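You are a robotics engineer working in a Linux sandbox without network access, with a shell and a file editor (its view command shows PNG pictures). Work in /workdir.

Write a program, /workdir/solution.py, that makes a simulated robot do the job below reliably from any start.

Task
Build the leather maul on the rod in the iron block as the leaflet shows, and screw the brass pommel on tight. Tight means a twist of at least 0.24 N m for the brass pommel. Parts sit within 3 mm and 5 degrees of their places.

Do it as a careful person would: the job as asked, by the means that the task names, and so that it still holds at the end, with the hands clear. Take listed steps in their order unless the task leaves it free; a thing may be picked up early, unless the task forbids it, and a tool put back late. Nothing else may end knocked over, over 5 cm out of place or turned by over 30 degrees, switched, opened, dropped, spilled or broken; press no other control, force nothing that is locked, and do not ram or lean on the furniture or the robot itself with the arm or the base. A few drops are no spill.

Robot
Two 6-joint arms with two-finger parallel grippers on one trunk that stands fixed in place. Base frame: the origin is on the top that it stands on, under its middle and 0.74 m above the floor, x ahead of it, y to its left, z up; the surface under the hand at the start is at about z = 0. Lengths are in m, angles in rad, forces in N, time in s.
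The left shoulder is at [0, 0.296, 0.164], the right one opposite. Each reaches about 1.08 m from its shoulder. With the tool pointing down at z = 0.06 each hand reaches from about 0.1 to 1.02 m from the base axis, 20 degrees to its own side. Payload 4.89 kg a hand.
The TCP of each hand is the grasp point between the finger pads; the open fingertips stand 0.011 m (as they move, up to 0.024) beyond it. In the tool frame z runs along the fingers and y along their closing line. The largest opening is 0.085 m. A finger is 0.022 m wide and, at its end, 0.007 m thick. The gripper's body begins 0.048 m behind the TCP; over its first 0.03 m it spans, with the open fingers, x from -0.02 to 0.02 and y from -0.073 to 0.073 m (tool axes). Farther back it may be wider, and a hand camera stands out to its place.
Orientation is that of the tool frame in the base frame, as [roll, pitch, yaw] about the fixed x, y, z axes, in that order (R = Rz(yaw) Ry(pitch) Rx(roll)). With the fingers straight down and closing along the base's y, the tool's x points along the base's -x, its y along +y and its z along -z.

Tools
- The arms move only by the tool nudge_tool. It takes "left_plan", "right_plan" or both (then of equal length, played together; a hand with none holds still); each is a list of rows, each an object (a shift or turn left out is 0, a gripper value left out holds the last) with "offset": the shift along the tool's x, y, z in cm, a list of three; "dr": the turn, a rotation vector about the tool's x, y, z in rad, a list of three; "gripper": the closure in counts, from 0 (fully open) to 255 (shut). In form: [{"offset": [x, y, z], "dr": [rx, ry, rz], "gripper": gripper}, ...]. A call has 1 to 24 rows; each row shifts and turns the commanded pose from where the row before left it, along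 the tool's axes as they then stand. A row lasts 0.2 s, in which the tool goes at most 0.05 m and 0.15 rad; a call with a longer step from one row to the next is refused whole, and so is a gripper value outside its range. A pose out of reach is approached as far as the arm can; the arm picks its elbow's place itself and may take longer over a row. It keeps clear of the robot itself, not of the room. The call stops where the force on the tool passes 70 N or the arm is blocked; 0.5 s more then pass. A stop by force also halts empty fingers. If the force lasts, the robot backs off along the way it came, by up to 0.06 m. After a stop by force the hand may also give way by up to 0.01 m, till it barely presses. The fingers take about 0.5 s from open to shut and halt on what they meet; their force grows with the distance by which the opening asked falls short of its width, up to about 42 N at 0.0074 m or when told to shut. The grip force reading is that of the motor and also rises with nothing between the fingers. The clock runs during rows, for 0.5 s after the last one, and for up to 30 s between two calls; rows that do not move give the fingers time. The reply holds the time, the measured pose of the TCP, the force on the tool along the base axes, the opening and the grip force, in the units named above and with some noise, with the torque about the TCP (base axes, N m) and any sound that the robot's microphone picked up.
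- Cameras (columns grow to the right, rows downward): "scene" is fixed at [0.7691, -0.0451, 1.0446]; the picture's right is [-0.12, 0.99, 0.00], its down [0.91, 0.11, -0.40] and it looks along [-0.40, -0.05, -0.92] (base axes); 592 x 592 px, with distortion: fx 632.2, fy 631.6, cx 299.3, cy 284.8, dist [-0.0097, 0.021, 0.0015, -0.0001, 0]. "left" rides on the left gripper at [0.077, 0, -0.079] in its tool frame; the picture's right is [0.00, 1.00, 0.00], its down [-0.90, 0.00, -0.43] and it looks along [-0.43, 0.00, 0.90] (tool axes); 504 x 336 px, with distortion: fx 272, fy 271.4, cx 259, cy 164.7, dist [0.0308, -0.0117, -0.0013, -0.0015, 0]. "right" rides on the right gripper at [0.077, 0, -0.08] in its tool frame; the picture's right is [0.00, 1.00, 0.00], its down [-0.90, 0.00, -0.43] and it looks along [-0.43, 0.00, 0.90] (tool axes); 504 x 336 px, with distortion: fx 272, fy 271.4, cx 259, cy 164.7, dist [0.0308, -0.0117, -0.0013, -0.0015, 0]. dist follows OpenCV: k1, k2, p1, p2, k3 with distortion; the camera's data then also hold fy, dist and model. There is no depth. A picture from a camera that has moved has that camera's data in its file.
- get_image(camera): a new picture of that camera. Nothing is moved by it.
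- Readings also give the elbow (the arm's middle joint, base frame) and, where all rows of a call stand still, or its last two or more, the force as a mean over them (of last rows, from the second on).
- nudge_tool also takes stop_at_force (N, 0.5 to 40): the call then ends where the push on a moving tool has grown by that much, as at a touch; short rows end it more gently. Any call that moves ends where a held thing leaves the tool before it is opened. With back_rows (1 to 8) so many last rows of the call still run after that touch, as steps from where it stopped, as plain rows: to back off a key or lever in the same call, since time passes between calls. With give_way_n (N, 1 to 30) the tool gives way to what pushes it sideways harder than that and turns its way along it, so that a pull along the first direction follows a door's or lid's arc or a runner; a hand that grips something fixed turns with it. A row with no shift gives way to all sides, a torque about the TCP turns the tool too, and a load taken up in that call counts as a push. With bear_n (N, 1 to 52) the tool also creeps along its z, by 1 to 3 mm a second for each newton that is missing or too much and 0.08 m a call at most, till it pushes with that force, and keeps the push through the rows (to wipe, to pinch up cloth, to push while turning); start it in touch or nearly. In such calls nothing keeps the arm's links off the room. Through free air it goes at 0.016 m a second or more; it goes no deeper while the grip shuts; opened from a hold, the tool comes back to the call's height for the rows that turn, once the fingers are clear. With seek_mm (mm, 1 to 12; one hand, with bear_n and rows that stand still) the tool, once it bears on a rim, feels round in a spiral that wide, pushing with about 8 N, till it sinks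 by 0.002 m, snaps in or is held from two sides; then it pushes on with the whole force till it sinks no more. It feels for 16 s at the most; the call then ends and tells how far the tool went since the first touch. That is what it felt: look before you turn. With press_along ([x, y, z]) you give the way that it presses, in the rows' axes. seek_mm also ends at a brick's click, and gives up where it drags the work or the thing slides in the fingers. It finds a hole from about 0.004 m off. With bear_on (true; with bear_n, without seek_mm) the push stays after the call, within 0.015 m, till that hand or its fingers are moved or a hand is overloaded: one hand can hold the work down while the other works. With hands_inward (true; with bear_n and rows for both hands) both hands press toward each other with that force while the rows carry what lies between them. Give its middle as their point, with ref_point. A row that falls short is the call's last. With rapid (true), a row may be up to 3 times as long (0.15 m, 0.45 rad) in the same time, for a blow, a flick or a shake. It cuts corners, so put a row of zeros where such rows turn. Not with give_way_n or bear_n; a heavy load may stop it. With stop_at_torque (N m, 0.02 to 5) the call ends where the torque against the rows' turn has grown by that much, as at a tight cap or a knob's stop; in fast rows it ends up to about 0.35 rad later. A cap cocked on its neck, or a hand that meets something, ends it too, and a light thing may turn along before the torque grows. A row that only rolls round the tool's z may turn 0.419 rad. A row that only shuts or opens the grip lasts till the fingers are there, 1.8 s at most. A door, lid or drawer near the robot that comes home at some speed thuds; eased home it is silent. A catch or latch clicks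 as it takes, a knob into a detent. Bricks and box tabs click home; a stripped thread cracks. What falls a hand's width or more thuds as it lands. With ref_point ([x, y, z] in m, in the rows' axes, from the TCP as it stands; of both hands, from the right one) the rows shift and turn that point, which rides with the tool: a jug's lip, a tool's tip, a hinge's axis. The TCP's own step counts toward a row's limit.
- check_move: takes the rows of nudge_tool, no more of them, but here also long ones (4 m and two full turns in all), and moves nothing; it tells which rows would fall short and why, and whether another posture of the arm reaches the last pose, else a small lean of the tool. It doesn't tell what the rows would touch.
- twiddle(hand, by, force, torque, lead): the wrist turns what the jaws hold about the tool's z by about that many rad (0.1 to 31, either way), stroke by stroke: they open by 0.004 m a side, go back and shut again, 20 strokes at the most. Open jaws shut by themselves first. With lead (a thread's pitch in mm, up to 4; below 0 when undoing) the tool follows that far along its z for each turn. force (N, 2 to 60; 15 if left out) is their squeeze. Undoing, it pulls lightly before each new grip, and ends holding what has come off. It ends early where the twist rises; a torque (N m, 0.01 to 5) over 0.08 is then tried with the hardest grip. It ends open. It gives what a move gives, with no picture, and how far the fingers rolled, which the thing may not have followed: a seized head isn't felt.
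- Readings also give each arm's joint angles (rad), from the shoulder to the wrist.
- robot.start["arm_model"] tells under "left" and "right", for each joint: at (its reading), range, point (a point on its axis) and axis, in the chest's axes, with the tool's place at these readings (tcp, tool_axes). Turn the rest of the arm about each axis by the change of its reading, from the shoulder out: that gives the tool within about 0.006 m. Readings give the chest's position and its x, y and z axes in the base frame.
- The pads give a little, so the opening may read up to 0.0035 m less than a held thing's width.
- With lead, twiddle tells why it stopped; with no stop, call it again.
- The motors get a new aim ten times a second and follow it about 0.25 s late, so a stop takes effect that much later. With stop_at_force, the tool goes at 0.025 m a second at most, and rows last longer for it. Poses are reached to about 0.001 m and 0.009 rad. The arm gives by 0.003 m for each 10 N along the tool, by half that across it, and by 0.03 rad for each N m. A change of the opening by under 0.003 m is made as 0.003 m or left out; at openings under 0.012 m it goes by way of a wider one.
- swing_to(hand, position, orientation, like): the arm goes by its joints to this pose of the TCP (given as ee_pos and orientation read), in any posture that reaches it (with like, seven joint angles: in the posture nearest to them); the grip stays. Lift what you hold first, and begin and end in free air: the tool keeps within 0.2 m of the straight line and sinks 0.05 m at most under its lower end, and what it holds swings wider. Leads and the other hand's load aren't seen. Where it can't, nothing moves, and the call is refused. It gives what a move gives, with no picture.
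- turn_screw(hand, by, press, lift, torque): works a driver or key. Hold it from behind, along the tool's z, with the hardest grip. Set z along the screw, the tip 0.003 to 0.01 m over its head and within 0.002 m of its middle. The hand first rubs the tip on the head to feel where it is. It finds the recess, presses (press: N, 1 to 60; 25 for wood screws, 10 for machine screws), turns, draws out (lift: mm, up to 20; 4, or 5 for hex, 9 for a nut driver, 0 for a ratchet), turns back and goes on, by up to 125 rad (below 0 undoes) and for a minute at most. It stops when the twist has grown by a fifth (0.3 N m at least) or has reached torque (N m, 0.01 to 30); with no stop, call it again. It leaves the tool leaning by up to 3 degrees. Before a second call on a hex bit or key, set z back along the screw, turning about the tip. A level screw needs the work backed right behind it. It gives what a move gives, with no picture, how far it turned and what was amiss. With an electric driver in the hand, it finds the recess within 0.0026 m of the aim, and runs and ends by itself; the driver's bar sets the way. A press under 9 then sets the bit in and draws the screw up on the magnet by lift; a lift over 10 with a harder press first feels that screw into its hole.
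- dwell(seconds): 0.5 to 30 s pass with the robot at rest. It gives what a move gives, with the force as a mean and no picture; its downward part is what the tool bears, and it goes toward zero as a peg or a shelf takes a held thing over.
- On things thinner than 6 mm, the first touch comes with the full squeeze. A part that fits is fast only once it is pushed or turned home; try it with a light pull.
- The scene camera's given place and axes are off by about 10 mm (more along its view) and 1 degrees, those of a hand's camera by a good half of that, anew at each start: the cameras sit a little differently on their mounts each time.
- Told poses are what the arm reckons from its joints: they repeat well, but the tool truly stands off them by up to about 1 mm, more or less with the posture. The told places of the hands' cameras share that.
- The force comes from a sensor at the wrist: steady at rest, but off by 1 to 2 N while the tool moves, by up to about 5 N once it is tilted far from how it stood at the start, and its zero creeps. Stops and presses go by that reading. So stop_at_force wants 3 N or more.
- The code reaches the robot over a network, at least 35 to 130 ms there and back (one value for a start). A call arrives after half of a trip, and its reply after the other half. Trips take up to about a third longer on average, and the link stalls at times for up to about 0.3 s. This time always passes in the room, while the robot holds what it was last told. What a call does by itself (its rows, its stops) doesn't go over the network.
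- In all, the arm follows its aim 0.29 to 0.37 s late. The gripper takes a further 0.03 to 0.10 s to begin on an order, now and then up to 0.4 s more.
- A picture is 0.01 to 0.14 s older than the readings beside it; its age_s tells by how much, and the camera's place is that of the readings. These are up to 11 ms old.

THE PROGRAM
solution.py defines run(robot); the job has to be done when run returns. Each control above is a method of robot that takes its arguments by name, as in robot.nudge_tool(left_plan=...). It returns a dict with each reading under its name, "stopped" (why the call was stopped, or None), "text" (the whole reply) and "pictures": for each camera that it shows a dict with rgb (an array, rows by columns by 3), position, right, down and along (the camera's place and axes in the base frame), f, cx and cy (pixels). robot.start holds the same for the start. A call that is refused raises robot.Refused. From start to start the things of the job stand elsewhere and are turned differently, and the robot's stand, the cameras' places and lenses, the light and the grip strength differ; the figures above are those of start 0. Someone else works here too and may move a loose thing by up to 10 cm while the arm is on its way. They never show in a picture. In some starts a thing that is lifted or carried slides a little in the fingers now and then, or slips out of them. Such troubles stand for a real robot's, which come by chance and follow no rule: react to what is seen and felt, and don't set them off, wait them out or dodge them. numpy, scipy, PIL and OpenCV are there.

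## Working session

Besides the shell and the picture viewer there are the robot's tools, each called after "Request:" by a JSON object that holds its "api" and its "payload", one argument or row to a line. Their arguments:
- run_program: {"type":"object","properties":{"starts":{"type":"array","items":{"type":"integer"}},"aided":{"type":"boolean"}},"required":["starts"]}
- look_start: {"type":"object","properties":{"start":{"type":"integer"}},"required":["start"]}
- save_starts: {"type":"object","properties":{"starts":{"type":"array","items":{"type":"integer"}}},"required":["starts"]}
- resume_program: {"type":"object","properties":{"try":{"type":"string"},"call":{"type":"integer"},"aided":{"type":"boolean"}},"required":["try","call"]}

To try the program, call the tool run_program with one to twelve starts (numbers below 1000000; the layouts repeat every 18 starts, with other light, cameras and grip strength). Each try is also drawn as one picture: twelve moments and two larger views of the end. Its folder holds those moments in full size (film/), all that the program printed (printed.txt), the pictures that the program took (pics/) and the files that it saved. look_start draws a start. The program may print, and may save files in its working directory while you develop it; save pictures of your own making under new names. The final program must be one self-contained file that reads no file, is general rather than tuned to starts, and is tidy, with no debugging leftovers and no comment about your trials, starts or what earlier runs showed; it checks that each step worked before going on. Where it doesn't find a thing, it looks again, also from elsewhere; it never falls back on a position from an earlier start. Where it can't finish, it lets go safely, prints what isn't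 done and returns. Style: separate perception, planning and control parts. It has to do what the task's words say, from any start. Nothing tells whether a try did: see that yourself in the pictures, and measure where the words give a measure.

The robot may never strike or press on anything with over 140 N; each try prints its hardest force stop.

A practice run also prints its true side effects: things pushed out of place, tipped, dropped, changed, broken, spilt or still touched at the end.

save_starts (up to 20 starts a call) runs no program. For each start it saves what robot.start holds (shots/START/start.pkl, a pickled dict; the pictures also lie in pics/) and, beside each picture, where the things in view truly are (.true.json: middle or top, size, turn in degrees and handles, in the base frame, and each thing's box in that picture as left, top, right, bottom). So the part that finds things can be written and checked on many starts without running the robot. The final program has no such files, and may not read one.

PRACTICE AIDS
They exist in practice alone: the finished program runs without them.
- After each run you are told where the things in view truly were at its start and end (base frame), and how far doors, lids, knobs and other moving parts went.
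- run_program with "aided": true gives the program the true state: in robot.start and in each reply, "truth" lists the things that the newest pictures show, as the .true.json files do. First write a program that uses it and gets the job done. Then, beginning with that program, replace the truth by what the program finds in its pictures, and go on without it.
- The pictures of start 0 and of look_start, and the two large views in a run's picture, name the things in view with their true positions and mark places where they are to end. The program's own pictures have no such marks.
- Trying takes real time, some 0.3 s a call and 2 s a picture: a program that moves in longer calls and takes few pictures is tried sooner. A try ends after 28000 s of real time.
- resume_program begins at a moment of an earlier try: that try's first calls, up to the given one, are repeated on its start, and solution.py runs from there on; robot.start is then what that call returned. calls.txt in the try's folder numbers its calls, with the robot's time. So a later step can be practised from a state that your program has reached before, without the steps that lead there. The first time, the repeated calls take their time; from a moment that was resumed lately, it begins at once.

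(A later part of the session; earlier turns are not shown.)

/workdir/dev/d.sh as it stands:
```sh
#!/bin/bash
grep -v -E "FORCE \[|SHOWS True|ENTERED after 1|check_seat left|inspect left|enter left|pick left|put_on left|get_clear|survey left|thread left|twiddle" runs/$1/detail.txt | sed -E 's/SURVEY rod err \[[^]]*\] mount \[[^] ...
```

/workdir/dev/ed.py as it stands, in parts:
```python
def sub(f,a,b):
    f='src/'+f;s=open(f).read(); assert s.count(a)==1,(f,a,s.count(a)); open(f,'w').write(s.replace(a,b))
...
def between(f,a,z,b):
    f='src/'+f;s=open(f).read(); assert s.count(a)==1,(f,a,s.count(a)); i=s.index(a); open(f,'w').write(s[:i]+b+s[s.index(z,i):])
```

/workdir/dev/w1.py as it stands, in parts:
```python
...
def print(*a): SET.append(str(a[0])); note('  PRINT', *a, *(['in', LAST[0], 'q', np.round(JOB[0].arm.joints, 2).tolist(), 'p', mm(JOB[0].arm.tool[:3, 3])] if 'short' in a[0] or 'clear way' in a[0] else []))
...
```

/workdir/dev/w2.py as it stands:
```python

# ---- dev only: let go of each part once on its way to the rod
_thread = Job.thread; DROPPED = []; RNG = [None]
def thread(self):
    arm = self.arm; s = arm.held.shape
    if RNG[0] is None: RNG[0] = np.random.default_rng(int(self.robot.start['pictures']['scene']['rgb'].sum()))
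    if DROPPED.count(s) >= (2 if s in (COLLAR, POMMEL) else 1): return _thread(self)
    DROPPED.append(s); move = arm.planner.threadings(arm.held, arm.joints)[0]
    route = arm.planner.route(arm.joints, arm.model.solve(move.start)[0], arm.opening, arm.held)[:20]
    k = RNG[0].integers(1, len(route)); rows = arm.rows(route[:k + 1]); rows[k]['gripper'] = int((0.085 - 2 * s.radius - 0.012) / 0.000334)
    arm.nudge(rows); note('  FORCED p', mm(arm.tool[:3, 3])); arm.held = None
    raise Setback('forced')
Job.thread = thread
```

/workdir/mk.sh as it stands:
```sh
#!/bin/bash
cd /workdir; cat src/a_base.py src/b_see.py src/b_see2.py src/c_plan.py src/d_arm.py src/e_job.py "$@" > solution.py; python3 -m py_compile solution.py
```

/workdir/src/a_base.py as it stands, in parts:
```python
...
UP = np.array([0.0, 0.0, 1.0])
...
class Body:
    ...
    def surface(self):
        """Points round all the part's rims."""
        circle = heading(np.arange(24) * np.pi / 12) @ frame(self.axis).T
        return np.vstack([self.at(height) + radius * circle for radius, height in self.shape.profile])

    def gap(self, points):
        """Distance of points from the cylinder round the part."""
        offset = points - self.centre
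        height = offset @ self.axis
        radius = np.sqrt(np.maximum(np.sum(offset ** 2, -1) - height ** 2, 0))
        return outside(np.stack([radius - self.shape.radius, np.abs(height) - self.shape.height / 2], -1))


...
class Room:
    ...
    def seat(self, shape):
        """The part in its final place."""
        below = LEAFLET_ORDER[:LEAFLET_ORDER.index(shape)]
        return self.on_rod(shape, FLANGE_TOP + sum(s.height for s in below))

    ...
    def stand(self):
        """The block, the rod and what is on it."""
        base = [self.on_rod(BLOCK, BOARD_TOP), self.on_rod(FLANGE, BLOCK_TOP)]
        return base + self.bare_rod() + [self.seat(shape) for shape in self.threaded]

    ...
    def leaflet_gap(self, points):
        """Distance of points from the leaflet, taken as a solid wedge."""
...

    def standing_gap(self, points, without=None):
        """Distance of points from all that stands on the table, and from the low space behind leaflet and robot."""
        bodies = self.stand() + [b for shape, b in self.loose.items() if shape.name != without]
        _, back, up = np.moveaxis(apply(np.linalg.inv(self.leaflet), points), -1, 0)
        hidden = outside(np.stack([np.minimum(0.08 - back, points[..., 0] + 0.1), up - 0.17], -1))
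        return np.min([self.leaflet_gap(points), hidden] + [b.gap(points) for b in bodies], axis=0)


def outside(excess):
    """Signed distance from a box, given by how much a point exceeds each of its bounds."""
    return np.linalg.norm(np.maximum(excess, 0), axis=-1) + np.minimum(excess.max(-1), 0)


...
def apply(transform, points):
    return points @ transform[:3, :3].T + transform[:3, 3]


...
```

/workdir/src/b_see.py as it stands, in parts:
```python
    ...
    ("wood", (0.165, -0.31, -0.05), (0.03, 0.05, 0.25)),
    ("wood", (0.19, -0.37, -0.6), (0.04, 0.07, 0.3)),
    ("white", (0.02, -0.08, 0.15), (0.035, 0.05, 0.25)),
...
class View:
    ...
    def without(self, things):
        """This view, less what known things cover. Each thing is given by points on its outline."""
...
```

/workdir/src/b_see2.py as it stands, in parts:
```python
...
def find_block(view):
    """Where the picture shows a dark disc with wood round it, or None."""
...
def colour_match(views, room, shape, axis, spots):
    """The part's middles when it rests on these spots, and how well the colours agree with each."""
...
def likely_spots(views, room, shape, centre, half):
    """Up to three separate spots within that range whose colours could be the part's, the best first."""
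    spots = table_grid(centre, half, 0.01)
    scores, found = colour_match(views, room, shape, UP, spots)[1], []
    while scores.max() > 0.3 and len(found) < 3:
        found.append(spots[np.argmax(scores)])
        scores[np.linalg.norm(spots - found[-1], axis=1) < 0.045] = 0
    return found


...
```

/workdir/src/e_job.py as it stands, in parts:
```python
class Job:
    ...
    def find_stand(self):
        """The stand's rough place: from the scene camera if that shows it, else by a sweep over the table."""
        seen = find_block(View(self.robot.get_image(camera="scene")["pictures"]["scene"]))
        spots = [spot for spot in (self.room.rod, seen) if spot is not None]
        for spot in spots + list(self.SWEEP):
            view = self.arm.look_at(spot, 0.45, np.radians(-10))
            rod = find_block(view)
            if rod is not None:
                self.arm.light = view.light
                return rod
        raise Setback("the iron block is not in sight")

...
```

```bash
cd /workdir && cat > tmp/e1.py <<'E'
exec(open('dev/ed.py').read())
sub('b_see.py','''    ("wood", (0.19, -0.37, -0.6)''','''    ("wood", (0.16, -0.25, 0.22), (0.025, 0.04, 0.2)),
    ("wood", (0.19, -0.37, -0.6)''')
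between('a_base.py','    def standing_gap(','def outside(','''    def hidden_gap(self, points):
        """Distance of points from the low space behind the leaflet and the robot, which is not surveyed."""
        _, back, up = np.moveaxis(apply(np.linalg.inv(self.leaflet), points), -1, 0)
        return outside(np.stack([np.minimum(0.08 - back, points[..., 0] + 0.1), up - 0.17], -1))

    def standing_gap(self, points, without=None):
        """Distance of points from all that stands, or may stand, on the table."""
        bodies = self.stand() + [b for shape, b in self.loose.items() if shape.name != without]
        return np.min([self.leaflet_gap(points), self.hidden_gap(points)] + [b.gap(points) for b in bodies], axis=0)


''')
sub('b_see2.py','''    scores, found = colour_match(views, room, shape, UP, spots)[1], []
''','''    free = np.min([room.hidden_gap(spots)] + [post.gap(spots) for post in room.posts], axis=0) > 0
    scores, found = free * colour_match(views, room, shape, UP, spots)[1], []
''')
sub('e_job.py','''            rod = find_block(view)
''','''            rod = find_block(view.without([self.room.seat(shape).surface() for shape in self.room.threaded]))
''')
E
python3 tmp/e1.py; ./mk.sh dev/w1.py dev/w2.py; cat dev/drops.py | head -30
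```

```text
import glob,re,sys
import numpy as np
for f in sorted(glob.glob('runs/*/detail.txt')):
    if len(sys.argv)>1 and f[5:8]<sys.argv[1]: continue
    L=open(f).read().split('\n'); last=None
    for i,l in enumerate(L):
        if l.startswith('  AT'): last=l
        if ('left the tool' in l and 'nudge_tool' in l) or 'FORCED' in l:
            p=np.array(re.search(r'p \[([^\]]*)\]',l).group(1).split(),float)
            nxt=next((x for x in L[i:] if x.startswith('  AT')),None)
            g=lambda s:np.array(re.search(r'\[([^\]]*)\]',s).group(1).split(),float)
            if nxt is None or last is None: print(f[5:-11],p,'never found');continue
            q=g(nxt); print(f[5:-11],last.split()[1:3],'lost at',p.round(),'rests',q.round(),'d %.0f'%np.linalg.norm((q-p)[:2]),nxt[nxt.rfind('tilt'):][:14])
```

Request:
{"api": "run_program", "payload": {
  "starts": [46],
  "aided": true
}}

```text
start 46: the program ran to its end; ended at 1132 s after 513 calls; force stops 0; side effects: maul head was dropped, not set down; maul pommel was dropped, not set down; maul collar was dropped, not set down; picture: runs/023_start46/film.png
truly, at the start (base frame, m): maul head middle [0.482, -0.296, 0.044], turned -111.0 degrees; brass collar middle [0.358, 0.011, 0.016], turned -94.0 degrees; brown leather grip middle [0.267, 0.096, 0.016], turned 61.0 degrees; black leather grip middle [0.631, -0.128, 0.016], turned -26.0 degrees; green leather grip middle [0.279, -0.129, 0.025], turned 62.0 degrees; brass pommel middle [0.625, -0.235, 0.022], turned 159.0 degrees; maul leaflet middle [0.186, -0.265, 0.133], turned 125.0 degrees; maul rod middle [0.411, -0.137, 0.125], turned 131.0 degrees; iron block middle [0.411, -0.137, 0.023], turned 131.0 degrees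; maul board middle [0.418, -0.131, 0.005], turned 131.0 degrees
truly, at the end (base frame, m): maul head middle [0.411, -0.137, 0.075], turned -51.0 degrees; brass collar middle [0.411, -0.138, 0.117], turned -65.0 degrees; brown leather grip middle [0.411, -0.138, 0.14], turned 50.0 degrees; black leather grip middle [0.41, -0.137, 0.172], turned -129.0 degrees; green leather grip middle [0.411, -0.138, 0.204], turned 4.0 degrees; brass pommel middle [0.411, -0.138, 0.232], turned 133.0 degrees; iron block middle [0.411, -0.137, 0.023], turned 131.0 degrees; maul board middle [0.418, -0.131, 0.005], turned 131.0 degrees; maul leaflet middle [0.186, -0.265, 0.133], turned 125.0 degrees
tight True calls 513 t 1132.4 cpu 152 {'forced': 8}
```

```bash
cd /workdir && dev/d.sh 023_start46 150 | grep -v -E "^#|  AT|CHOICE" | head -40; ./mk.sh dev/w1.py
```

```text
  SURVEY [maul 1 collar 0 brown 1 black 1 green 0 pommel 1]
    #42 nudge_tool  [heard: thud] p [ 427.  -171.8  310.7] F [0.6 -0.2 -0.7] w 0.0684
  FORCED p [ 427.  -171.8  310.7]
  PRINT Setback: forced
  SURVEY [maul 0 collar 1 brown 1 black 1 green 1 pommel 1]
  HELD maul head slid tool [-1.1  0.2  0. ] lean 70 true tilt 0
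    #113 nudge_tool  [heard: thud] p [408.6 -54.5 285.1] F [0.5 -0.4 -0.5] w 0.0548
  FORCED p [408.6 -54.5 285.1]
  PRINT Setback: forced
  SURVEY [collar 1 brown 1 black 1 green 0 pommel 1]
    #154 nudge_tool  [heard: thud] p [420.  -50.  232.9] F [0.4 -1.2 -0.9] w 0.0548
  FORCED p [420.  -50.  232.9]
  PRINT Setback: forced
  SURVEY [collar 1 brown 1 black 1 green 1 pommel 1]
  HELD brass collar slid tool [-0.3 -0.3  0.5] lean 40 true tilt 0
    #225 nudge_tool  [heard: thud] p [380.4 -24.9 230.4] F [0.6 -0.2 -0.5] w 0.0444
  FORCED p [380.4 -24.9 230.4]
  PRINT Setback: forced
  SURVEY [brown 1 black 1 green 0 pommel 1]
  HELD brown grip slid tool [0.  0.1 0.2] lean 40 true tilt 0
    #293 nudge_tool  [heard: thud] p [ 462.2 -138.6  257.6] F [1.1 -0.9 -0.5] w 0.0447
  FORCED p [ 462.2 -138.6  257.6]
  PRINT Setback: forced
  SURVEY [black 1 green 1 pommel 1]
  HELD black grip slid tool [-1.  -0.   0.5] lean 40 true tilt 1
    #361 nudge_tool  [heard: thud] p [ 280.3 -128.7  226.8] F [1.1 -0.8 -0.6] w 0.0444
  FORCED p [ 280.3 -128.7  226.8]
  PRINT Setback: forced
  SURVEY [green 2 pommel 1]
  HELD green grip slid tool [1.6 0.2 0.2] lean 60 true tilt 180
    #430 nudge_tool  [heard: thud] p [ 474.2 -174.2  244.7] F [0.7 -0.8 -0.8] w 0.0461
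  FORCED p [ 474.2 -174.2  244.7]
  PRINT Setback: forced
  SURVEY [pommel 1]
  FORCED p [ 415.7 -139.8  281.5]
  PRINT Setback: forced
  SURVEY []
```

Request:
{"api": "run_program", "payload": {
  "starts": [108,109,110,111,112,113,114,115,116]
}}

```text
start 108: the program ran to its end; ended at 519 s after 205 calls; force stops 0; side effects: none; picture: runs/024_start108/film.png
truly, at the start (base frame, m): maul head middle [0.532, -0.333, 0.044], turned -63.0 degrees; brass collar middle [0.414, -0.06, 0.016], turned 164.0 degrees; brown leather grip middle [0.373, 0.026, 0.02], turned -14.0 degrees; black leather grip middle [0.721, -0.258, 0.025], turned 141.0 degrees; green leather grip middle [0.341, -0.151, 0.025], turned -56.0 degrees; brass pommel middle [0.668, -0.16, 0.022], turned 11.0 degrees; maul leaflet middle [0.23, -0.272, 0.133], turned 135.0 degrees; maul rod middle [0.511, -0.185, 0.125], turned 138.0 degrees; iron block middle [0.511, -0.185, 0.023], turned 138.0 degrees; maul board middle [0.518, -0.178, 0.005], turned 138.0 degrees
truly, at the end (base frame, m): maul head middle [0.511, -0.186, 0.075], turned -62.0 degrees; brass collar middle [0.511, -0.185, 0.117], turned 166.0 degrees; brown leather grip middle [0.511, -0.186, 0.14], turned -170.0 degrees; black leather grip middle [0.511, -0.185, 0.172], turned -176.0 degrees; green leather grip middle [0.511, -0.186, 0.204], turned -45.0 degrees; brass pommel middle [0.511, -0.186, 0.232], turned 12.0 degrees; iron block middle [0.511, -0.186, 0.023], turned 138.0 degrees; maul board middle [0.518, -0.178, 0.005], turned 138.0 degrees; maul leaflet middle [0.23, -0.272, 0.133], turned 135.0 degrees
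tight True calls 205 t 518.7 cpu 41 {}

start 109: the program ran to its end; ended at 643 s after 271 calls; force stops 0; side effects: none; picture: runs/024_start109/film.png
truly, at the start (base frame, m): maul head middle [0.513, -0.379, 0.044], turned -25.0 degrees; brass collar middle [0.37, -0.032, 0.016], turned -153.0 degrees; brown leather grip middle [0.398, 0.031, 0.015], turned 30.0 degrees; black leather grip middle [0.644, -0.225, 0.025], turned -66.0 degrees; green leather grip middle [0.56, -0.075, 0.025], turned 80.0 degrees; brass pommel middle [0.765, -0.361, 0.013], turned 12.0 degrees; maul rod middle [0.506, -0.211, 0.125], turned 128.0 degrees; maul leaflet middle [0.23, -0.286, 0.133], turned 120.0 degrees; iron block middle [0.506, -0.211, 0.023], turned 128.0 degrees
truly, at the end (base frame, m): maul head middle [0.506, -0.211, 0.075], turned -15.0 degrees; brass collar middle [0.506, -0.21, 0.117], turned 106.0 degrees; brown leather grip middle [0.506, -0.211, 0.14], turned 157.0 degrees; black leather grip middle [0.506, -0.21, 0.172], turned 4.0 degrees; green leather grip middle [0.506, -0.21, 0.204], turned 69.0 degrees; brass pommel middle [0.506, -0.21, 0.232], turned 18.0 degrees; iron block middle [0.506, -0.211, 0.023], turned 128.0 degrees; maul board middle [0.514, -0.204, 0.005], turned 128.0 degrees; maul leaflet middle [0.23, -0.286, 0.133], turned 120.0 degrees
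tight True calls 271 t 643.1 cpu 64 {'arm fell short': 1, 'brass pommel has moved': 1}

start 110: the program ran to its end; ended at 854 s after 374 calls; force stops 0; side effects: none; picture: runs/024_start110/film.png
truly, at the start (base frame, m): maul head middle [0.53, -0.437, 0.027], turned -46.0 degrees; brass collar middle [0.339, 0.016, 0.007], turned 147.0 degrees; brown leather grip middle [0.405, -0.046, 0.025], turned -41.0 degrees; black leather grip middle [0.689, -0.191, 0.025], turned -45.0 degrees; green leather grip middle [0.602, -0.049, 0.015], turned -38.0 degrees; brass pommel middle [0.719, -0.279, 0.022], turned -95.0 degrees; maul leaflet middle [0.268, -0.323, 0.133], turned 138.0 degrees; maul rod middle [0.512, -0.186, 0.125], turned 137.0 degrees; iron block middle [0.512, -0.186, 0.023], turned 137.0 degrees; maul board middle [0.519, -0.178, 0.005], turned 137.0 degrees
truly, at the end (base frame, m): maul head middle [0.513, -0.186, 0.075], turned 147.0 degrees; brass collar middle [0.513, -0.185, 0.117], turned 138.0 degrees; brown leather grip middle [0.513, -0.185, 0.14], turned -40.0 degrees; black leather grip middle [0.513, -0.185, 0.172], turned -41.0 degrees; green leather grip middle [0.512, -0.185, 0.204], turned -93.0 degrees; brass pommel middle [0.513, -0.186, 0.232], turned -112.0 degrees; iron block middle [0.512, -0.186, 0.023], turned 137.0 degrees; maul board middle [0.519, -0.178, 0.005], turned 137.0 degrees; maul leaflet middle [0.268, -0.323, 0.133], turned 138.0 degrees
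tight True calls 374 t 854.5 cpu 90 {'LOST': 3}

start 111: the program ran to its end; ended at 559 s after 240 calls; force stops 0; side effects: none; picture: runs/024_start111/film.png
truly, at the start (base frame, m): maul head middle [0.506, -0.375, 0.044], turned -29.0 degrees; brass collar middle [0.396, -0.081, 0.016], turned -24.0 degrees; brown leather grip middle [0.356, -0.017, 0.025], turned -48.0 degrees; black leather grip middle [0.673, -0.218, 0.025], turned -100.0 degrees; green leather grip middle [0.463, 0.009, 0.025], turned -65.0 degrees; brass pommel middle [0.584, -0.218, 0.022], turned 92.0 degrees; maul leaflet middle [0.226, -0.284, 0.133], turned 128.0 degrees; maul rod middle [0.474, -0.179, 0.125], turned 128.0 degrees; iron block middle [0.474, -0.179, 0.023], turned 128.0 degrees; maul board middle [0.482, -0.173, 0.005], turned 128.0 degrees
truly, at the end (base frame, m): maul head middle [0.474, -0.179, 0.075], turned -48.0 degrees; brass collar middle [0.474, -0.179, 0.117], turned -48.0 degrees; brown leather grip middle [0.474, -0.179, 0.14], turned -57.0 degrees; black leather grip middle [0.474, -0.179, 0.172], turned -138.0 degrees; green leather grip middle [0.474, -0.179, 0.204], turned -43.0 degrees; brass pommel middle [0.474, -0.179, 0.232], turned 68.0 degrees; iron block middle [0.474, -0.179, 0.023], turned 128.0 degrees; maul board middle [0.482, -0.173, 0.005], turned 128.0 degrees; maul leaflet middle [0.226, -0.284, 0.133], turned 128.0 degrees
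tight True calls 240 t 558.9 cpu 61 {'fingers did not get brass collar': 1}

start 112: the program ran to its end; ended at 519 s after 208 calls; force stops 0; side effects: none; picture: runs/024_start112/film.png
truly, at the start (base frame, m): maul head middle [0.596, -0.363, 0.044], turned -163.0 degrees; brass collar middle [0.376, -0.021, 0.016], turned 7.0 degrees; brown leather grip middle [0.29, -0.038, 0.015], turned 41.0 degrees; black leather grip middle [0.754, -0.306, 0.015], turned 35.0 degrees; green leather grip middle [0.622, -0.165, 0.025], turned 51.0 degrees; brass pommel middle [0.721, -0.373, 0.013], turned -120.0 degrees; maul leaflet middle [0.191, -0.267, 0.133], turned 125.0 degrees; maul rod middle [0.488, -0.203, 0.125], turned 136.0 degrees; iron block middle [0.488, -0.203, 0.023], turned 136.0 degrees; maul board middle [0.495, -0.195, 0.005], turned 136.0 degrees
truly, at the end (base frame, m): maul head middle [0.489, -0.203, 0.075], turned -92.0 degrees; brass collar middle [0.488, -0.203, 0.117], turned 48.0 degrees; brown leather grip middle [0.488, -0.202, 0.14], turned 91.0 degrees; black leather grip middle [0.488, -0.203, 0.172], turned -95.0 degrees; green leather grip middle [0.489, -0.203, 0.204], turned 91.0 degrees; brass pommel middle [0.488, -0.203, 0.232], turned -120.0 degrees; iron block middle [0.488, -0.203, 0.023], turned 136.0 degrees; maul board middle [0.495, -0.196, 0.005], turned 136.0 degrees; maul leaflet middle [0.191, -0.267, 0.133], turned 125.0 degrees
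tight True calls 208 t 518.7 cpu 36 {}

start 113: the program ran to its end; ended at 494 s after 205 calls; force stops 0; side effects: none; picture: runs/024_start113/film.png
truly, at the start (base frame, m): maul head middle [0.531, -0.367, 0.044], turned -159.0 degrees; brass collar middle [0.365, 0.002, 0.014], turned -61.0 degrees; brown leather grip middle [0.277, -0.043, 0.016], turned -154.0 degrees; black leather grip middle [0.742, -0.36, 0.016], turned 28.0 degrees; green leather grip middle [0.589, -0.154, 0.025], turned 15.0 degrees; brass pommel middle [0.667, -0.172, 0.017], turned -58.0 degrees; maul leaflet middle [0.214, -0.262, 0.133], turned 135.0 degrees; maul rod middle [0.489, -0.21, 0.125], turned 136.0 degrees; iron block middle [0.489, -0.21, 0.023], turned 136.0 degrees; maul board middle [0.496, -0.203, 0.005], turned 136.0 degrees
truly, at the end (base frame, m): maul head middle [0.489, -0.21, 0.075], turned -79.0 degrees; brass collar middle [0.488, -0.21, 0.117], turned 134.0 degrees; brown leather grip middle [0.488, -0.21, 0.14], turned -154.0 degrees; black leather grip middle [0.489, -0.21, 0.172], turned 38.0 degrees; green leather grip middle [0.489, -0.21, 0.204], turned 23.0 degrees; brass pommel middle [0.489, -0.21, 0.232], turned -90.0 degrees; iron block middle [0.489, -0.21, 0.023], turned 136.0 degrees; maul leaflet middle [0.214, -0.262, 0.133], turned 135.0 degrees; maul board middle [0.496, -0.203, 0.005], turned 136.0 degrees
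tight True calls 205 t 494.0 cpu 39 {}

start 114: the program ran to its end; ended at 485 s after 202 calls; force stops 0; side effects: none; picture: runs/024_start114/film.png
truly, at the start (base frame, m): maul head middle [0.475, -0.259, 0.044], turned -146.0 degrees; brass collar middle [0.31, -0.027, 0.016], turned 59.0 degrees; brown leather grip middle [0.269, 0.066, 0.016], turned 180.0 degrees; black leather grip middle [0.653, -0.16, 0.025], turned -91.0 degrees; green leather grip middle [0.564, -0.285, 0.025], turned 129.0 degrees; brass pommel middle [0.692, -0.241, 0.013], turned -81.0 degrees; maul rod middle [0.435, -0.136, 0.125], turned 138.0 degrees; maul leaflet middle [0.196, -0.247, 0.133], turned 134.0 degrees; iron block middle [0.435, -0.136, 0.023], turned 138.0 degrees; maul board middle [0.441, -0.128, 0.005], turned 138.0 degrees
truly, at the end (base frame, m): maul head middle [0.435, -0.135, 0.075], turned -164.0 degrees; brass collar middle [0.435, -0.136, 0.117], turned 38.0 degrees; brown leather grip middle [0.435, -0.136, 0.14], turned -170.0 degrees; black leather grip middle [0.435, -0.136, 0.172], turned -99.0 degrees; green leather grip middle [0.435, -0.135, 0.204], turned -165.0 degrees; brass pommel middle [0.435, -0.136, 0.232], turned -86.0 degrees; maul rod middle [0.435, -0.136, 0.125], turned 138.0 degrees; iron block middle [0.435, -0.136, 0.023], turned 138.0 degrees; maul leaflet middle [0.196, -0.247, 0.133], turned 134.0 degrees; maul board middle [0.441, -0.128, 0.005], turned 138.0 degrees
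tight True calls 202 t 485.4 cpu 41 {}

start 115: the program ran to its end; ended at 492 s after 202 calls; force stops 0; side effects: none; picture: runs/024_start115/film.png
truly, at the start (base frame, m): maul head middle [0.478, -0.324, 0.044], turned -68.0 degrees; brass collar middle [0.361, 0.015, 0.016], turned -119.0 degrees; brown leather grip middle [0.281, -0.022, 0.025], turned 107.0 degrees; black leather grip middle [0.579, -0.144, 0.025], turned 105.0 degrees; green leather grip middle [0.422, 0.098, 0.015], turned -45.0 degrees; brass pommel middle [0.63, -0.174, 0.018], turned -153.0 degrees; maul rod middle [0.406, -0.137, 0.125], turned 131.0 degrees; iron block middle [0.406, -0.137, 0.023], turned 131.0 degrees; maul board middle [0.414, -0.131, 0.005], turned 131.0 degrees; maul leaflet middle [0.155, -0.248, 0.133], turned 128.0 degrees
truly, at the end (base frame, m): maul head middle [0.406, -0.138, 0.075], turned -116.0 degrees; brass collar middle [0.406, -0.137, 0.117], turned -118.0 degrees; brown leather grip middle [0.406, -0.138, 0.14], turned 89.0 degrees; black leather grip middle [0.406, -0.137, 0.172], turned 97.0 degrees; green leather grip middle [0.406, -0.138, 0.204], turned -175.0 degrees; brass pommel middle [0.406, -0.137, 0.232], turned -116.0 degrees; iron block middle [0.406, -0.137, 0.023], turned 131.0 degrees; maul board middle [0.414, -0.131, 0.005], turned 131.0 degrees; maul leaflet middle [0.155, -0.248, 0.133], turned 128.0 degrees
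tight True calls 202 t 491.8 cpu 43 {}

start 116: the program ran to its end; ended at 620 s after 279 calls; force stops 0; side effects: none; picture: runs/024_start116/film.png
truly, at the start (base frame, m): maul head middle [0.511, -0.34, 0.044], turned 41.0 degrees; brass collar middle [0.318, 0.037, 0.016], turned 118.0 degrees; brown leather grip middle [0.235, 0.013, 0.016], turned 174.0 degrees; black leather grip middle [0.663, -0.197, 0.025], turned 82.0 degrees; green leather grip middle [0.406, 0.002, 0.025], turned -158.0 degrees; brass pommel middle [0.654, -0.09, 0.013], turned 51.0 degrees; maul rod middle [0.439, -0.143, 0.125], turned 139.0 degrees; maul leaflet middle [0.212, -0.267, 0.133], turned 130.0 degrees; iron block middle [0.439, -0.143, 0.023], turned 139.0 degrees; maul board middle [0.446, -0.135, 0.005], turned 139.0 degrees
truly, at the end (base frame, m): maul head middle [0.439, -0.143, 0.075], turned -9.0 degrees; brass collar middle [0.439, -0.143, 0.117], turned 104.0 degrees; brown leather grip middle [0.439, -0.143, 0.14], turned -162.0 degrees; black leather grip middle [0.439, -0.143, 0.172], turned 41.0 degrees; green leather grip middle [0.439, -0.143, 0.204], turned -178.0 degrees; brass pommel middle [0.439, -0.143, 0.232], turned 20.0 degrees; iron block middle [0.439, -0.143, 0.023], turned 139.0 degrees; maul leaflet middle [0.212, -0.267, 0.133], turned 130.0 degrees; maul board middle [0.446, -0.135, 0.005], turned 139.0 degrees
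tight True calls 279 t 619.6 cpu 64 {'black grip has moved': 1, 'LOST': 1}
```

```bash
cd /workdir; for r in 109 111; do echo == $r; dev/d.sh 024_start$r 220 | head -60; done
```

```text
== 109
  SURVEY [maul nan collar nan brown nan black nan green nan pommel nan]
  AT maul head [ 513.4 -378.7   44.6] err [nan nan nan] tilt 0 None
  CHOICE True None 50 cost 0.9 lean 40 1.5s
    SHORT by [180. 153. 126.  99.  72.  45.  18.   9.] 8 [0.8 0.38 1.53 2.61 1.65 0.08]
  !! arm fell short in enter q [0.8 0.39 1.54 2.62 1.64 0.08] p [ 505.  -208.6  297.6]
  SURVEY [collar nan brown nan black nan green nan pommel nan]
  AT brass collar [371.3 -32.6  16.4] err [nan nan nan] tilt 0 None
  CHOICE True None 338 cost 1.6 lean 40 0.7s
  AT brown grip [398.9  30.6  15.8] err [nan nan nan] tilt 90 None
  CHOICE True None 163 cost 1.2 lean 40 0.3s
  AT black grip [ 644.3 -224.3   25.3] err [nan nan nan] tilt 0 None
  CHOICE True None 357 cost 1.2 lean 40 0.5s
  AT green grip [560.9 -75.8  25.4] err [nan nan nan] tilt 0 None
  CHOICE True None 694 cost 0.9 lean 40 0.8s
  AT brass pommel [ 765.8 -360.6   13.4] err [nan nan nan] tilt 0 None
  CHOICE True None 18 cost 1.0 lean 40 0.1s
  SHOWS False pick brass pommel col 0.00 sup 0.04 aside 0.0 true off [nan nan nan]
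  !! brass pommel has moved
  SURVEY [pommel nan]
  AT brass pommel [ 702.4 -387.4   12.8] err [nan nan nan] tilt 0 None
  CHOICE True None 16 cost 1.2 lean 40 0.2s
#259 t514 tighten left
== 111
  SURVEY [maul nan collar nan brown nan black nan green nan pommel nan]
  AT maul head [ 505.1 -375.7   45.1] err [nan nan nan] tilt 0 None
  CHOICE True None 50 cost 1.4 lean 50 1.5s
  AT brass collar [395.2 -81.5  16.9] err [nan nan nan] tilt 0 None
  CHOICE True None 193 cost 1.8 lean 40 1.0s
  !! fingers did not get the brass collar
  SURVEY [collar nan brown nan black nan green nan pommel nan]
  AT brass collar [ 370.  -148.1   16.3] err [nan nan nan] tilt 0 None
  CHOICE True None 95 cost 1.4 lean 40 0.8s
  AT brown grip [355.3 -17.8  24.9] err [nan nan nan] tilt 0 None
  CHOICE True None 422 cost 0.9 lean 40 0.8s
  AT black grip [ 671.3 -218.5   25.4] err [nan nan nan] tilt 0 None
  CHOICE True None 358 cost 1.3 lean 40 0.6s
  AT green grip [461.3   8.4  25.3] err [nan nan nan] tilt 0 None
  CHOICE True None 806 cost 0.9 lean 40 0.8s
  AT brass pommel [ 582.6 -218.7   22.5] err [nan nan nan] tilt 0 None
  CHOICE True None 338 cost 1.4 lean 40 0.6s
#228 t428 tighten left
```

```bash
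cd /workdir && for r in 110 116; do echo == $r; dev/d.sh 024_start$r 200 | grep -v -E "CHOICE" | head -50; done; grep -h twiddle runs/024_*/detail.txt | cut -c1-260
```

```text
== 110
  SURVEY [maul nan collar nan brown nan black nan green nan pommel nan]
  AT maul head [ 530.5 -437.5   27.8] err [nan nan nan] tilt 90 None
    #45 nudge_tool stopped in row 5 left hand: the held thing left the tool [] p [ 540.3 -425.6   96.4] F [0.2 2.4 -1.7] w 0.0
  PRINT Setback: stopped in row 5 left hand: the held thing left the tool; the commanded pose is now the measured one
  SURVEY [maul nan collar nan brown nan black nan green nan pommel nan]
  AT maul head [ 524.1 -424.6   29. ] err [nan nan nan] tilt 90 None
#87 t198 set_down left
  AT maul head [498.9 -41.3  44.8] err [nan nan nan] tilt 0 None
  AT brass collar [340.1  15.7   7.6] err [nan nan nan] tilt 0 None
  AT brown grip [406.1 -46.4  25.5] err [nan nan nan] tilt 0 None
  AT black grip [ 689.8 -190.3   25.7] err [nan nan nan] tilt 0 None
  AT green grip [603.3 -49.4  15.5] err [nan nan nan] tilt 90 None
    #216 nudge_tool stopped in row 8 left hand: the held thing left the tool [heard: thud] p [610.2 -42.5 316.8] F [1.2 2.2 -1.5] w 0.0
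  PRINT Setback: stopped in row 8 left hand: the held thing left the tool; the commanded pose is now the measured one
  SURVEY [green nan pommel nan]
  AT green grip [ 575.4 -138.5   24.1] err [nan nan nan] tilt 90 None
#256 t524 set_down left
  AT green grip [497.1 -39.4  24. ] err [nan nan nan] tilt 90 None
    #278 nudge_tool stopped in row 4 left hand: the held thing left the tool [] p [502.2 -30.1 207.3] F [0.3 1.0 -2.6] w 0.0
  PRINT Setback: stopped in row 4 left hand: the held thing left the tool; the commanded pose is now the measured one
  SURVEY [green nan pommel nan]
  AT green grip [520.  -99.5  24.3] err [nan nan nan] tilt 90 None
  AT brass pommel [ 719.1 -278.8   22.5] err [nan nan nan] tilt 4 None
#362 t724 tighten left
== 116
  SURVEY [maul nan collar nan brown nan black nan green nan pommel nan]
  AT maul head [ 510.8 -340.6   44.3] err [nan nan nan] tilt 0 None
  AT brass collar [317.2  36.9  16.1] err [nan nan nan] tilt 0 None
  AT brown grip [234.5  13.7  15.8] err [nan nan nan] tilt 0 None
  AT black grip [ 662.9 -197.1   24.7] err [nan nan nan] tilt 0 None
  SHOWS False pick black grip col 0.00 sup 0.10 aside 0.7 true off [nan nan nan]
  !! black grip has moved
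  SURVEY [black nan green nan pommel nan]
  AT black grip [ 598.9 -177.9   25.1] err [nan nan nan] tilt 0 None
  AT green grip [405.    2.1  25. ] err [nan nan nan] tilt 0 None
  AT brass pommel [653.8 -90.9  13.4] err [nan nan nan] tilt 3 None
    #215 nudge_tool stopped in row 5 left hand: the held thing left the tool [] p [648.3 -88.5  92.4] F [0.4 -0.5 -0.3] w 0.0
  PRINT Setback: stopped in row 5 left hand: the held thing left the tool; the commanded pose is now the measured one
  SURVEY [pommel nan]
  AT brass pommel [657.1 -86.3  12.6] err [nan nan nan] tilt 3 None
#267 t494 tighten left
    #198 twiddle  ['fingers rolled: 18.151', 'strokes: 7'] p [ 511.7 -185.8  247.2] F [0.2, -0.4, 0.5] w 0.0508
    #199 twiddle the twist at the wrist rose to the torque asked for ['fingers rolled: 7.138', 'strokes: 5'] p [ 511.3 -185.6  245.6] F [0.6, -0.2, 0.7] w 0.0512
    #264 twiddle  ['fingers rolled: 18.326', 'strokes: 7'] p [ 506.  -210.   248.7] F [0.2, -0.1, 0.3] w 0.0512
    #265 twiddle the twist at the wrist rose to the torque asked for ['fingers rolled: 7.191', 'strokes: 5'] p [ 507.4 -210.7  247.8] F [-0.2, 0.2, 0.4] w 0.0516
    #367 twiddle  ['fingers rolled: 18.151', 'strokes: 7'] p [ 513.  -185.8  249.2] F [0.9, 0.5, -0.3] w 0.0509
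    #368 twiddle the twist at the wrist rose to the torque asked for ['fingers rolled: 7.173', 'strokes: 5'] p [ 513.8 -185.9  247.3] F [0.5, 0.3, -0.7] w 0.0504
    #233 twiddle  ['fingers rolled: 16.232', 'strokes: 6'] p [ 473.3 -179.2  248.4] F [0.0, -0.4, 0.1] w 0.0507
    #234 twiddle the twist at the wrist rose to the torque asked for ['fingers rolled: 8.535', 'strokes: 5'] p [ 473.5 -179.4  247. ] F [0.7, 0.0, 0.0] w 0.0503
    #201 twiddle  ['fingers rolled: 18.326', 'strokes: 7'] p [ 488.9 -203.   248.8] F [-0.1, -0.1, 0.0] w 0.0508
    #202 twiddle the twist at the wrist rose to the torque asked for ['fingers rolled: 7.156', 'strokes: 5'] p [ 488.4 -202.6  247. ] F [0.6, 0.3, 0.0] w 0.0512
    #198 twiddle  ['fingers rolled: 18.85', 'strokes: 7'] p [ 488.9 -209.9  250.1] F [0.4, -0.2, 1.0] w 0.0507
    #199 twiddle the twist at the wrist rose to the torque asked for ['fingers rolled: 6.423', 'strokes: 5'] p [ 488.6 -210.3  249. ] F [0.0, -0.1, 0.1] w 0.0507
    #195 twiddle  ['fingers rolled: 18.326', 'strokes: 7'] p [ 434.5 -135.3  248.4] F [-0.1, 0.1, -0.9] w 0.0512
    #196 twiddle the twist at the wrist rose to the torque asked for ['fingers rolled: 7.191', 'strokes: 5'] p [ 435.2 -135.8  247.5] F [0.0, -0.6, -1.1] w 0.0512
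    #194 twiddle  ['fingers rolled: 20.001', 'strokes: 7'] p [ 406.5 -137.9  247.3] F [-0.3, 0.0, 0.5] w 0.0508
    #195 twiddle the twist at the wrist rose to the torque asked for ['fingers rolled: 5.236', 'strokes: 4'] p [ 406.9 -137.7  246.1] F [-0.1, -0.2, 0.4] w 0.0516
    #272 twiddle  ['fingers rolled: 18.5', 'strokes: 7'] p [ 439.5 -143.4  248. ] F [0.2, 0.1, 0.0] w 0.0507
    #273 twiddle the twist at the wrist rose to the torque asked for ['fingers rolled: 6.754', 'strokes: 5'] p [ 438.9 -142.5  246.6] F [1.0, -0.4, 0.0] w 0.0504
```

```bash
cd /workdir && sed -n 1,22p runs/024_start109/detail.txt | cut -c1-200; sed -n 44,60p runs/024_start109/calls.txt | cut -c1-220
```

```text
#0 t0 put_on left maul head
#3 t5 inspect left
#3 t5 survey left
  SURVEY rod err [nan nan] mount [-0.8  2.9 -5.8] [('maul', nan), ('collar', nan), ('brown', nan), ('black', nan), ('green', nan), ('pommel', nan)]
#28 t42 inspect left
  AT maul head [ 513.4 -378.7   44.6] err [nan nan nan] tilt 0 None
  CHOICE (True, None, 50, 'cost 0.9 lean 40') 1.5s
#35 t74 pick left
  SHOWS True pick maul head col 0.90 sup 0.57 aside 0.2 true off [nan nan nan]
#42 t87 thread left
#44 t91 enter left
    #46 nudge_tool stopped in row 14 (left hand): FORCE [] p [ 507.7 -202.8  282.1] F [-1.2, 0.1, 0.9] w 0.0543
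  ENTERED after 1 foot [  0.5  -0.2 212.3]
    SHORT by [180. 153. 126.  99.  72.  45.  18.   9.] 8 [0.8, 0.38, 1.53, 2.61, 1.65, 0.08]
  PRINT Setback: the arm fell short in enter q [0.8, 0.39, 1.54, 2.62, 1.64, 0.08] p [ 505.  -208.6  297.6]
#54 t118 get_clear left
#55 t120 put_on left maul head
#55 t120 inspect left
#55 t120 survey left
  SURVEY rod err [nan nan] mount [ 0.  3. -6.] [('collar', nan), ('brown', nan), ('black', nan), ('green', nan), ('pommel', nan)]
#82 t169 inspect left
#82 t169 check_seat left maul head
44 90.8 s nudge_tool
45 92.2 s nudge_tool
46 95.5 s nudge_tool
47 96.8 s nudge_tool
48 98.2 s nudge_tool
49 101.9 s nudge_tool
50 107.1 s nudge_tool
51 112.2 s nudge_tool
52 113.6 s nudge_tool
53 115.6 s nudge_tool
54 118.3 s nudge_tool
55 120.1 s nudge_tool
56 121.2 s nudge_tool
57 121.3 s get_image
58 121.8 s check_move
59 124.3 s nudge_tool
60 124.4 s get_image
```

View /workdir/runs/024_start110/film.png

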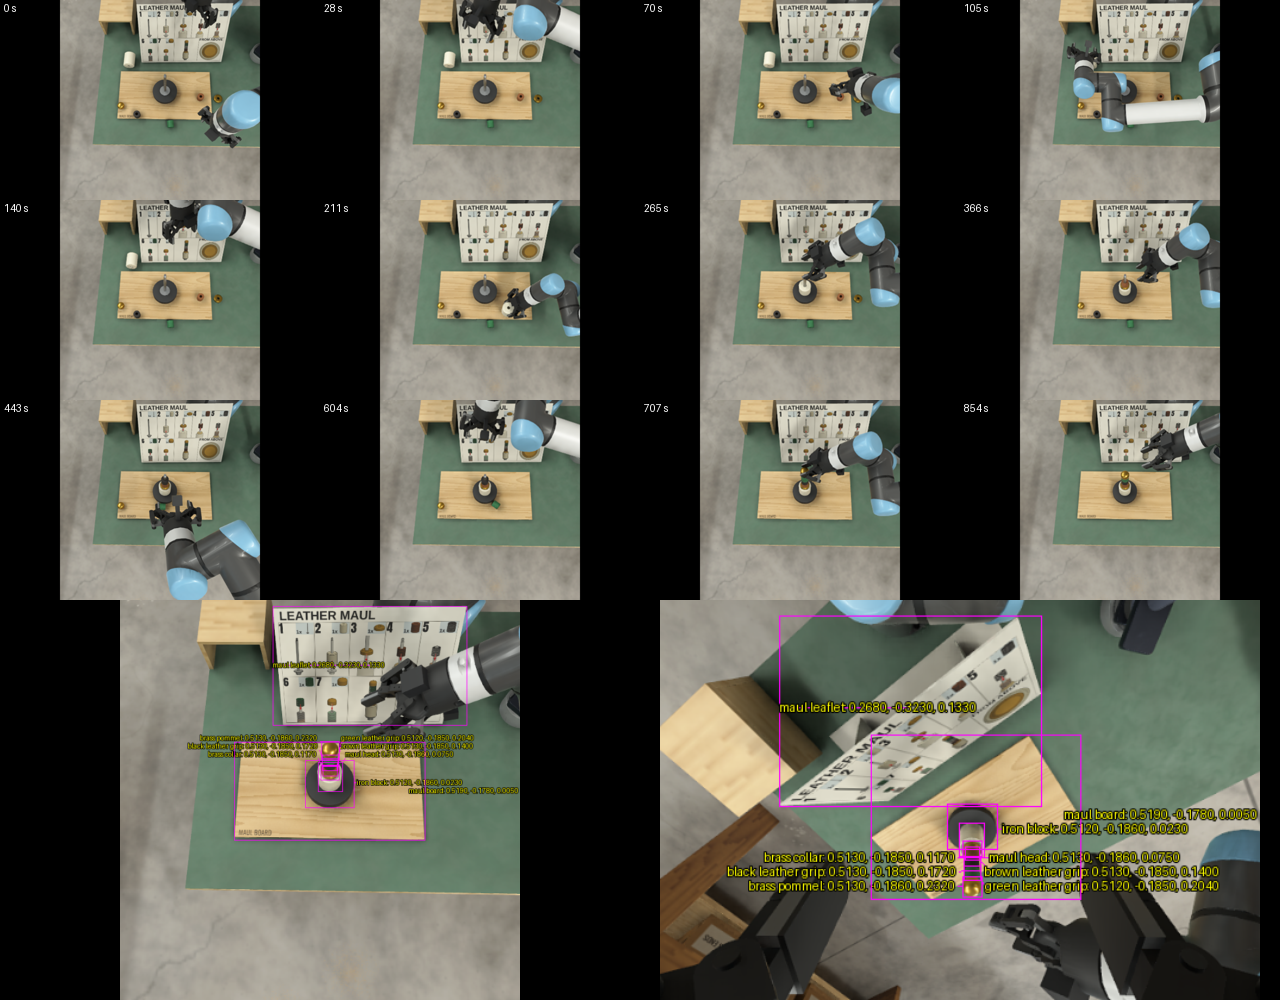

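```bash
cd /workdir && cp solution.py tmp/sol_dev024.py && cat > solution.py <<'E'
def run(robot):
    s = robot.start
    print({k: s[k] for k in ('left_ee_pos', 'left_wrist_force', 'left_torque', 'left_opening', 'stopped')})
    s = robot.nudge_tool(left_plan=[{'gripper': 45}])
    print({k: s[k] for k in ('left_ee_pos', 'left_wrist_force', 'left_torque', 'left_opening', 'stopped')})
    s = robot.dwell(seconds=1.0)
    print({k: s[k] for k in ('left_ee_pos', 'left_wrist_force', 'left_torque', 'left_opening', 'stopped')})
    robot.get_image(camera='left')
E
```

```text
(no output)
```

Request:
{"api": "resume_program", "payload": {
  "try": "024_start109",
  "call": 52
}}

```text
start 109: the program ran to its end; ended at 117 s after 3 calls; force stops 0; side effects: none; picture: runs/025_start109/film.png
truly, at the start (base frame, m): maul head middle [0.513, -0.379, 0.044], turned -25.0 degrees; brass collar middle [0.37, -0.032, 0.016], turned -153.0 degrees; brown leather grip middle [0.398, 0.031, 0.015], turned 30.0 degrees; black leather grip middle [0.644, -0.225, 0.025], turned -66.0 degrees; green leather grip middle [0.56, -0.075, 0.025], turned 80.0 degrees; brass pommel middle [0.765, -0.361, 0.013], turned 12.0 degrees; maul rod middle [0.506, -0.211, 0.125], turned 128.0 degrees; maul leaflet middle [0.23, -0.286, 0.133], turned 120.0 degrees; iron block middle [0.506, -0.211, 0.023], turned 128.0 degrees
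truly, at the end (base frame, m): maul head middle [0.506, -0.211, 0.075], turned -15.0 degrees; brass collar middle [0.37, -0.032, 0.016], turned -153.0 degrees; brown leather grip middle [0.398, 0.031, 0.015], turned 30.0 degrees; black leather grip middle [0.644, -0.225, 0.025], turned -66.0 degrees; green leather grip middle [0.56, -0.075, 0.025], turned 80.0 degrees; brass pommel middle [0.765, -0.361, 0.013], turned 12.0 degrees; maul rod middle [0.506, -0.211, 0.125], turned 128.0 degrees; iron block middle [0.506, -0.211, 0.023], turned 128.0 degrees; maul board middle [0.514, -0.204, 0.005], turned 128.0 degrees; maul leaflet middle [0.23, -0.286, 0.133], turned 120.0 degrees
{'left_ee_pos': [0.5032, -0.208, 0.0904], 'left_wrist_force': [-5.0, 1.8, 15.0], 'left_torque': [0.37, -0.05, 0.15], 'left_opening': 0.0543, 'stopped': None}
{'left_ee_pos': [0.5032, -0.2079, 0.0903], 'left_wrist_force': [-1.6, -0.5, 1.0], 'left_torque': [0.19, -0.08, 0.15], 'left_opening': 0.0699, 'stopped': None}
{'left_ee_pos': [0.5032, -0.208, 0.0904], 'left_wrist_force': [-1.5, -0.5, 0.9], 'left_torque': [0.18, -0.09, 0.15], 'left_opening': 0.0699, 'stopped': None}
```

```bash
cd /workdir && cat > solution.py <<'E'
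def run(robot):
    s = robot.start
    print(s['text'][:900])
    s = robot.dwell(seconds=1.0)
    print({k: s[k] for k in ('left_ee_pos', 'left_wrist_force', 'left_torque', 'left_opening', 'stopped')})
E
```

```text
(no output)
```

Request:
{"api": "resume_program", "payload": {
  "try": "024_start109",
  "call": 54
}}

```text
start 109: the program ran to its end; ended at 120 s after 1 calls; force stops 0; side effects: none; picture: runs/026_start109/film.png
truly, at the start (base frame, m): maul head middle [0.513, -0.379, 0.044], turned -25.0 degrees; brass collar middle [0.37, -0.032, 0.016], turned -153.0 degrees; brown leather grip middle [0.398, 0.031, 0.015], turned 30.0 degrees; black leather grip middle [0.644, -0.225, 0.025], turned -66.0 degrees; green leather grip middle [0.56, -0.075, 0.025], turned 80.0 degrees; brass pommel middle [0.765, -0.361, 0.013], turned 12.0 degrees; maul rod middle [0.506, -0.211, 0.125], turned 128.0 degrees; maul leaflet middle [0.23, -0.286, 0.133], turned 120.0 degrees; iron block middle [0.506, -0.211, 0.023], turned 128.0 degrees
truly, at the end (base frame, m): maul head middle [0.506, -0.211, 0.075], turned -15.0 degrees; brass collar middle [0.37, -0.032, 0.016], turned -153.0 degrees; brown leather grip middle [0.398, 0.031, 0.015], turned 30.0 degrees; black leather grip middle [0.644, -0.225, 0.025], turned -66.0 degrees; green leather grip middle [0.56, -0.075, 0.025], turned 80.0 degrees; brass pommel middle [0.765, -0.361, 0.013], turned 12.0 degrees; maul rod middle [0.506, -0.211, 0.125], turned 128.0 degrees; iron block middle [0.506, -0.211, 0.023], turned 128.0 degrees; maul board middle [0.514, -0.204, 0.005], turned 128.0 degrees; maul leaflet middle [0.23, -0.286, 0.133], turned 120.0 degrees
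t: 118.3
left_ee_pos: [0.505, -0.2086, 0.2976]
left_orientation: [-3.14, 0.698, 2.447]
left_wrist_force: [-1.7, -1.0, 0.3]
left_mean force: [-1.67, -0.87, 0.57]
left_torque: [0.2, -0.15, 0.16]
left_opening: 0.0699
left_grasp_force: 0.0
left_joint angles: [0.801, 0.393, 0.0, 1.538, 2.625, 1.637, 0.082]
left_elbow: [0.1678, 0.298, 0.5569]
right_ee_pos: [0.2331, -0.3143, 0.6165]
right_orientation: [-3.141, 0.002, 2.976]
right_wrist_force: [0.0, 0.0, -0.5]
right_mean force: [0.12, 0.16, -0.5]
right_torque: [0.02, 0.02, -0.01]
right_opening: 0.0852
right_grasp_force: 0.1
right_joint angles: [-0.175, -0.452, 0.0, 1.101, 0.651, 1.571, -0.009]
right_elbow: [-0.121, -0.3809, 0.5459]
left joints allow a turn about the tool's z of: [3.142, -2.967]
chest position: [0.0001, -0.0001, 0.164]
chest axes: [[1.0, 0.0, 0.0], [0.0, 1.0, 0.0], [0.0, 0.0, 1.0]]
{'left_ee_pos': [0.505, -0.2086, 0.2974], 'left_wrist_force': [-1.6, -0.9, 0.2], 'left_torque': [0.19, -0.15, 0.16], 'left_opening': 0.0699, 'stopped': None}
```

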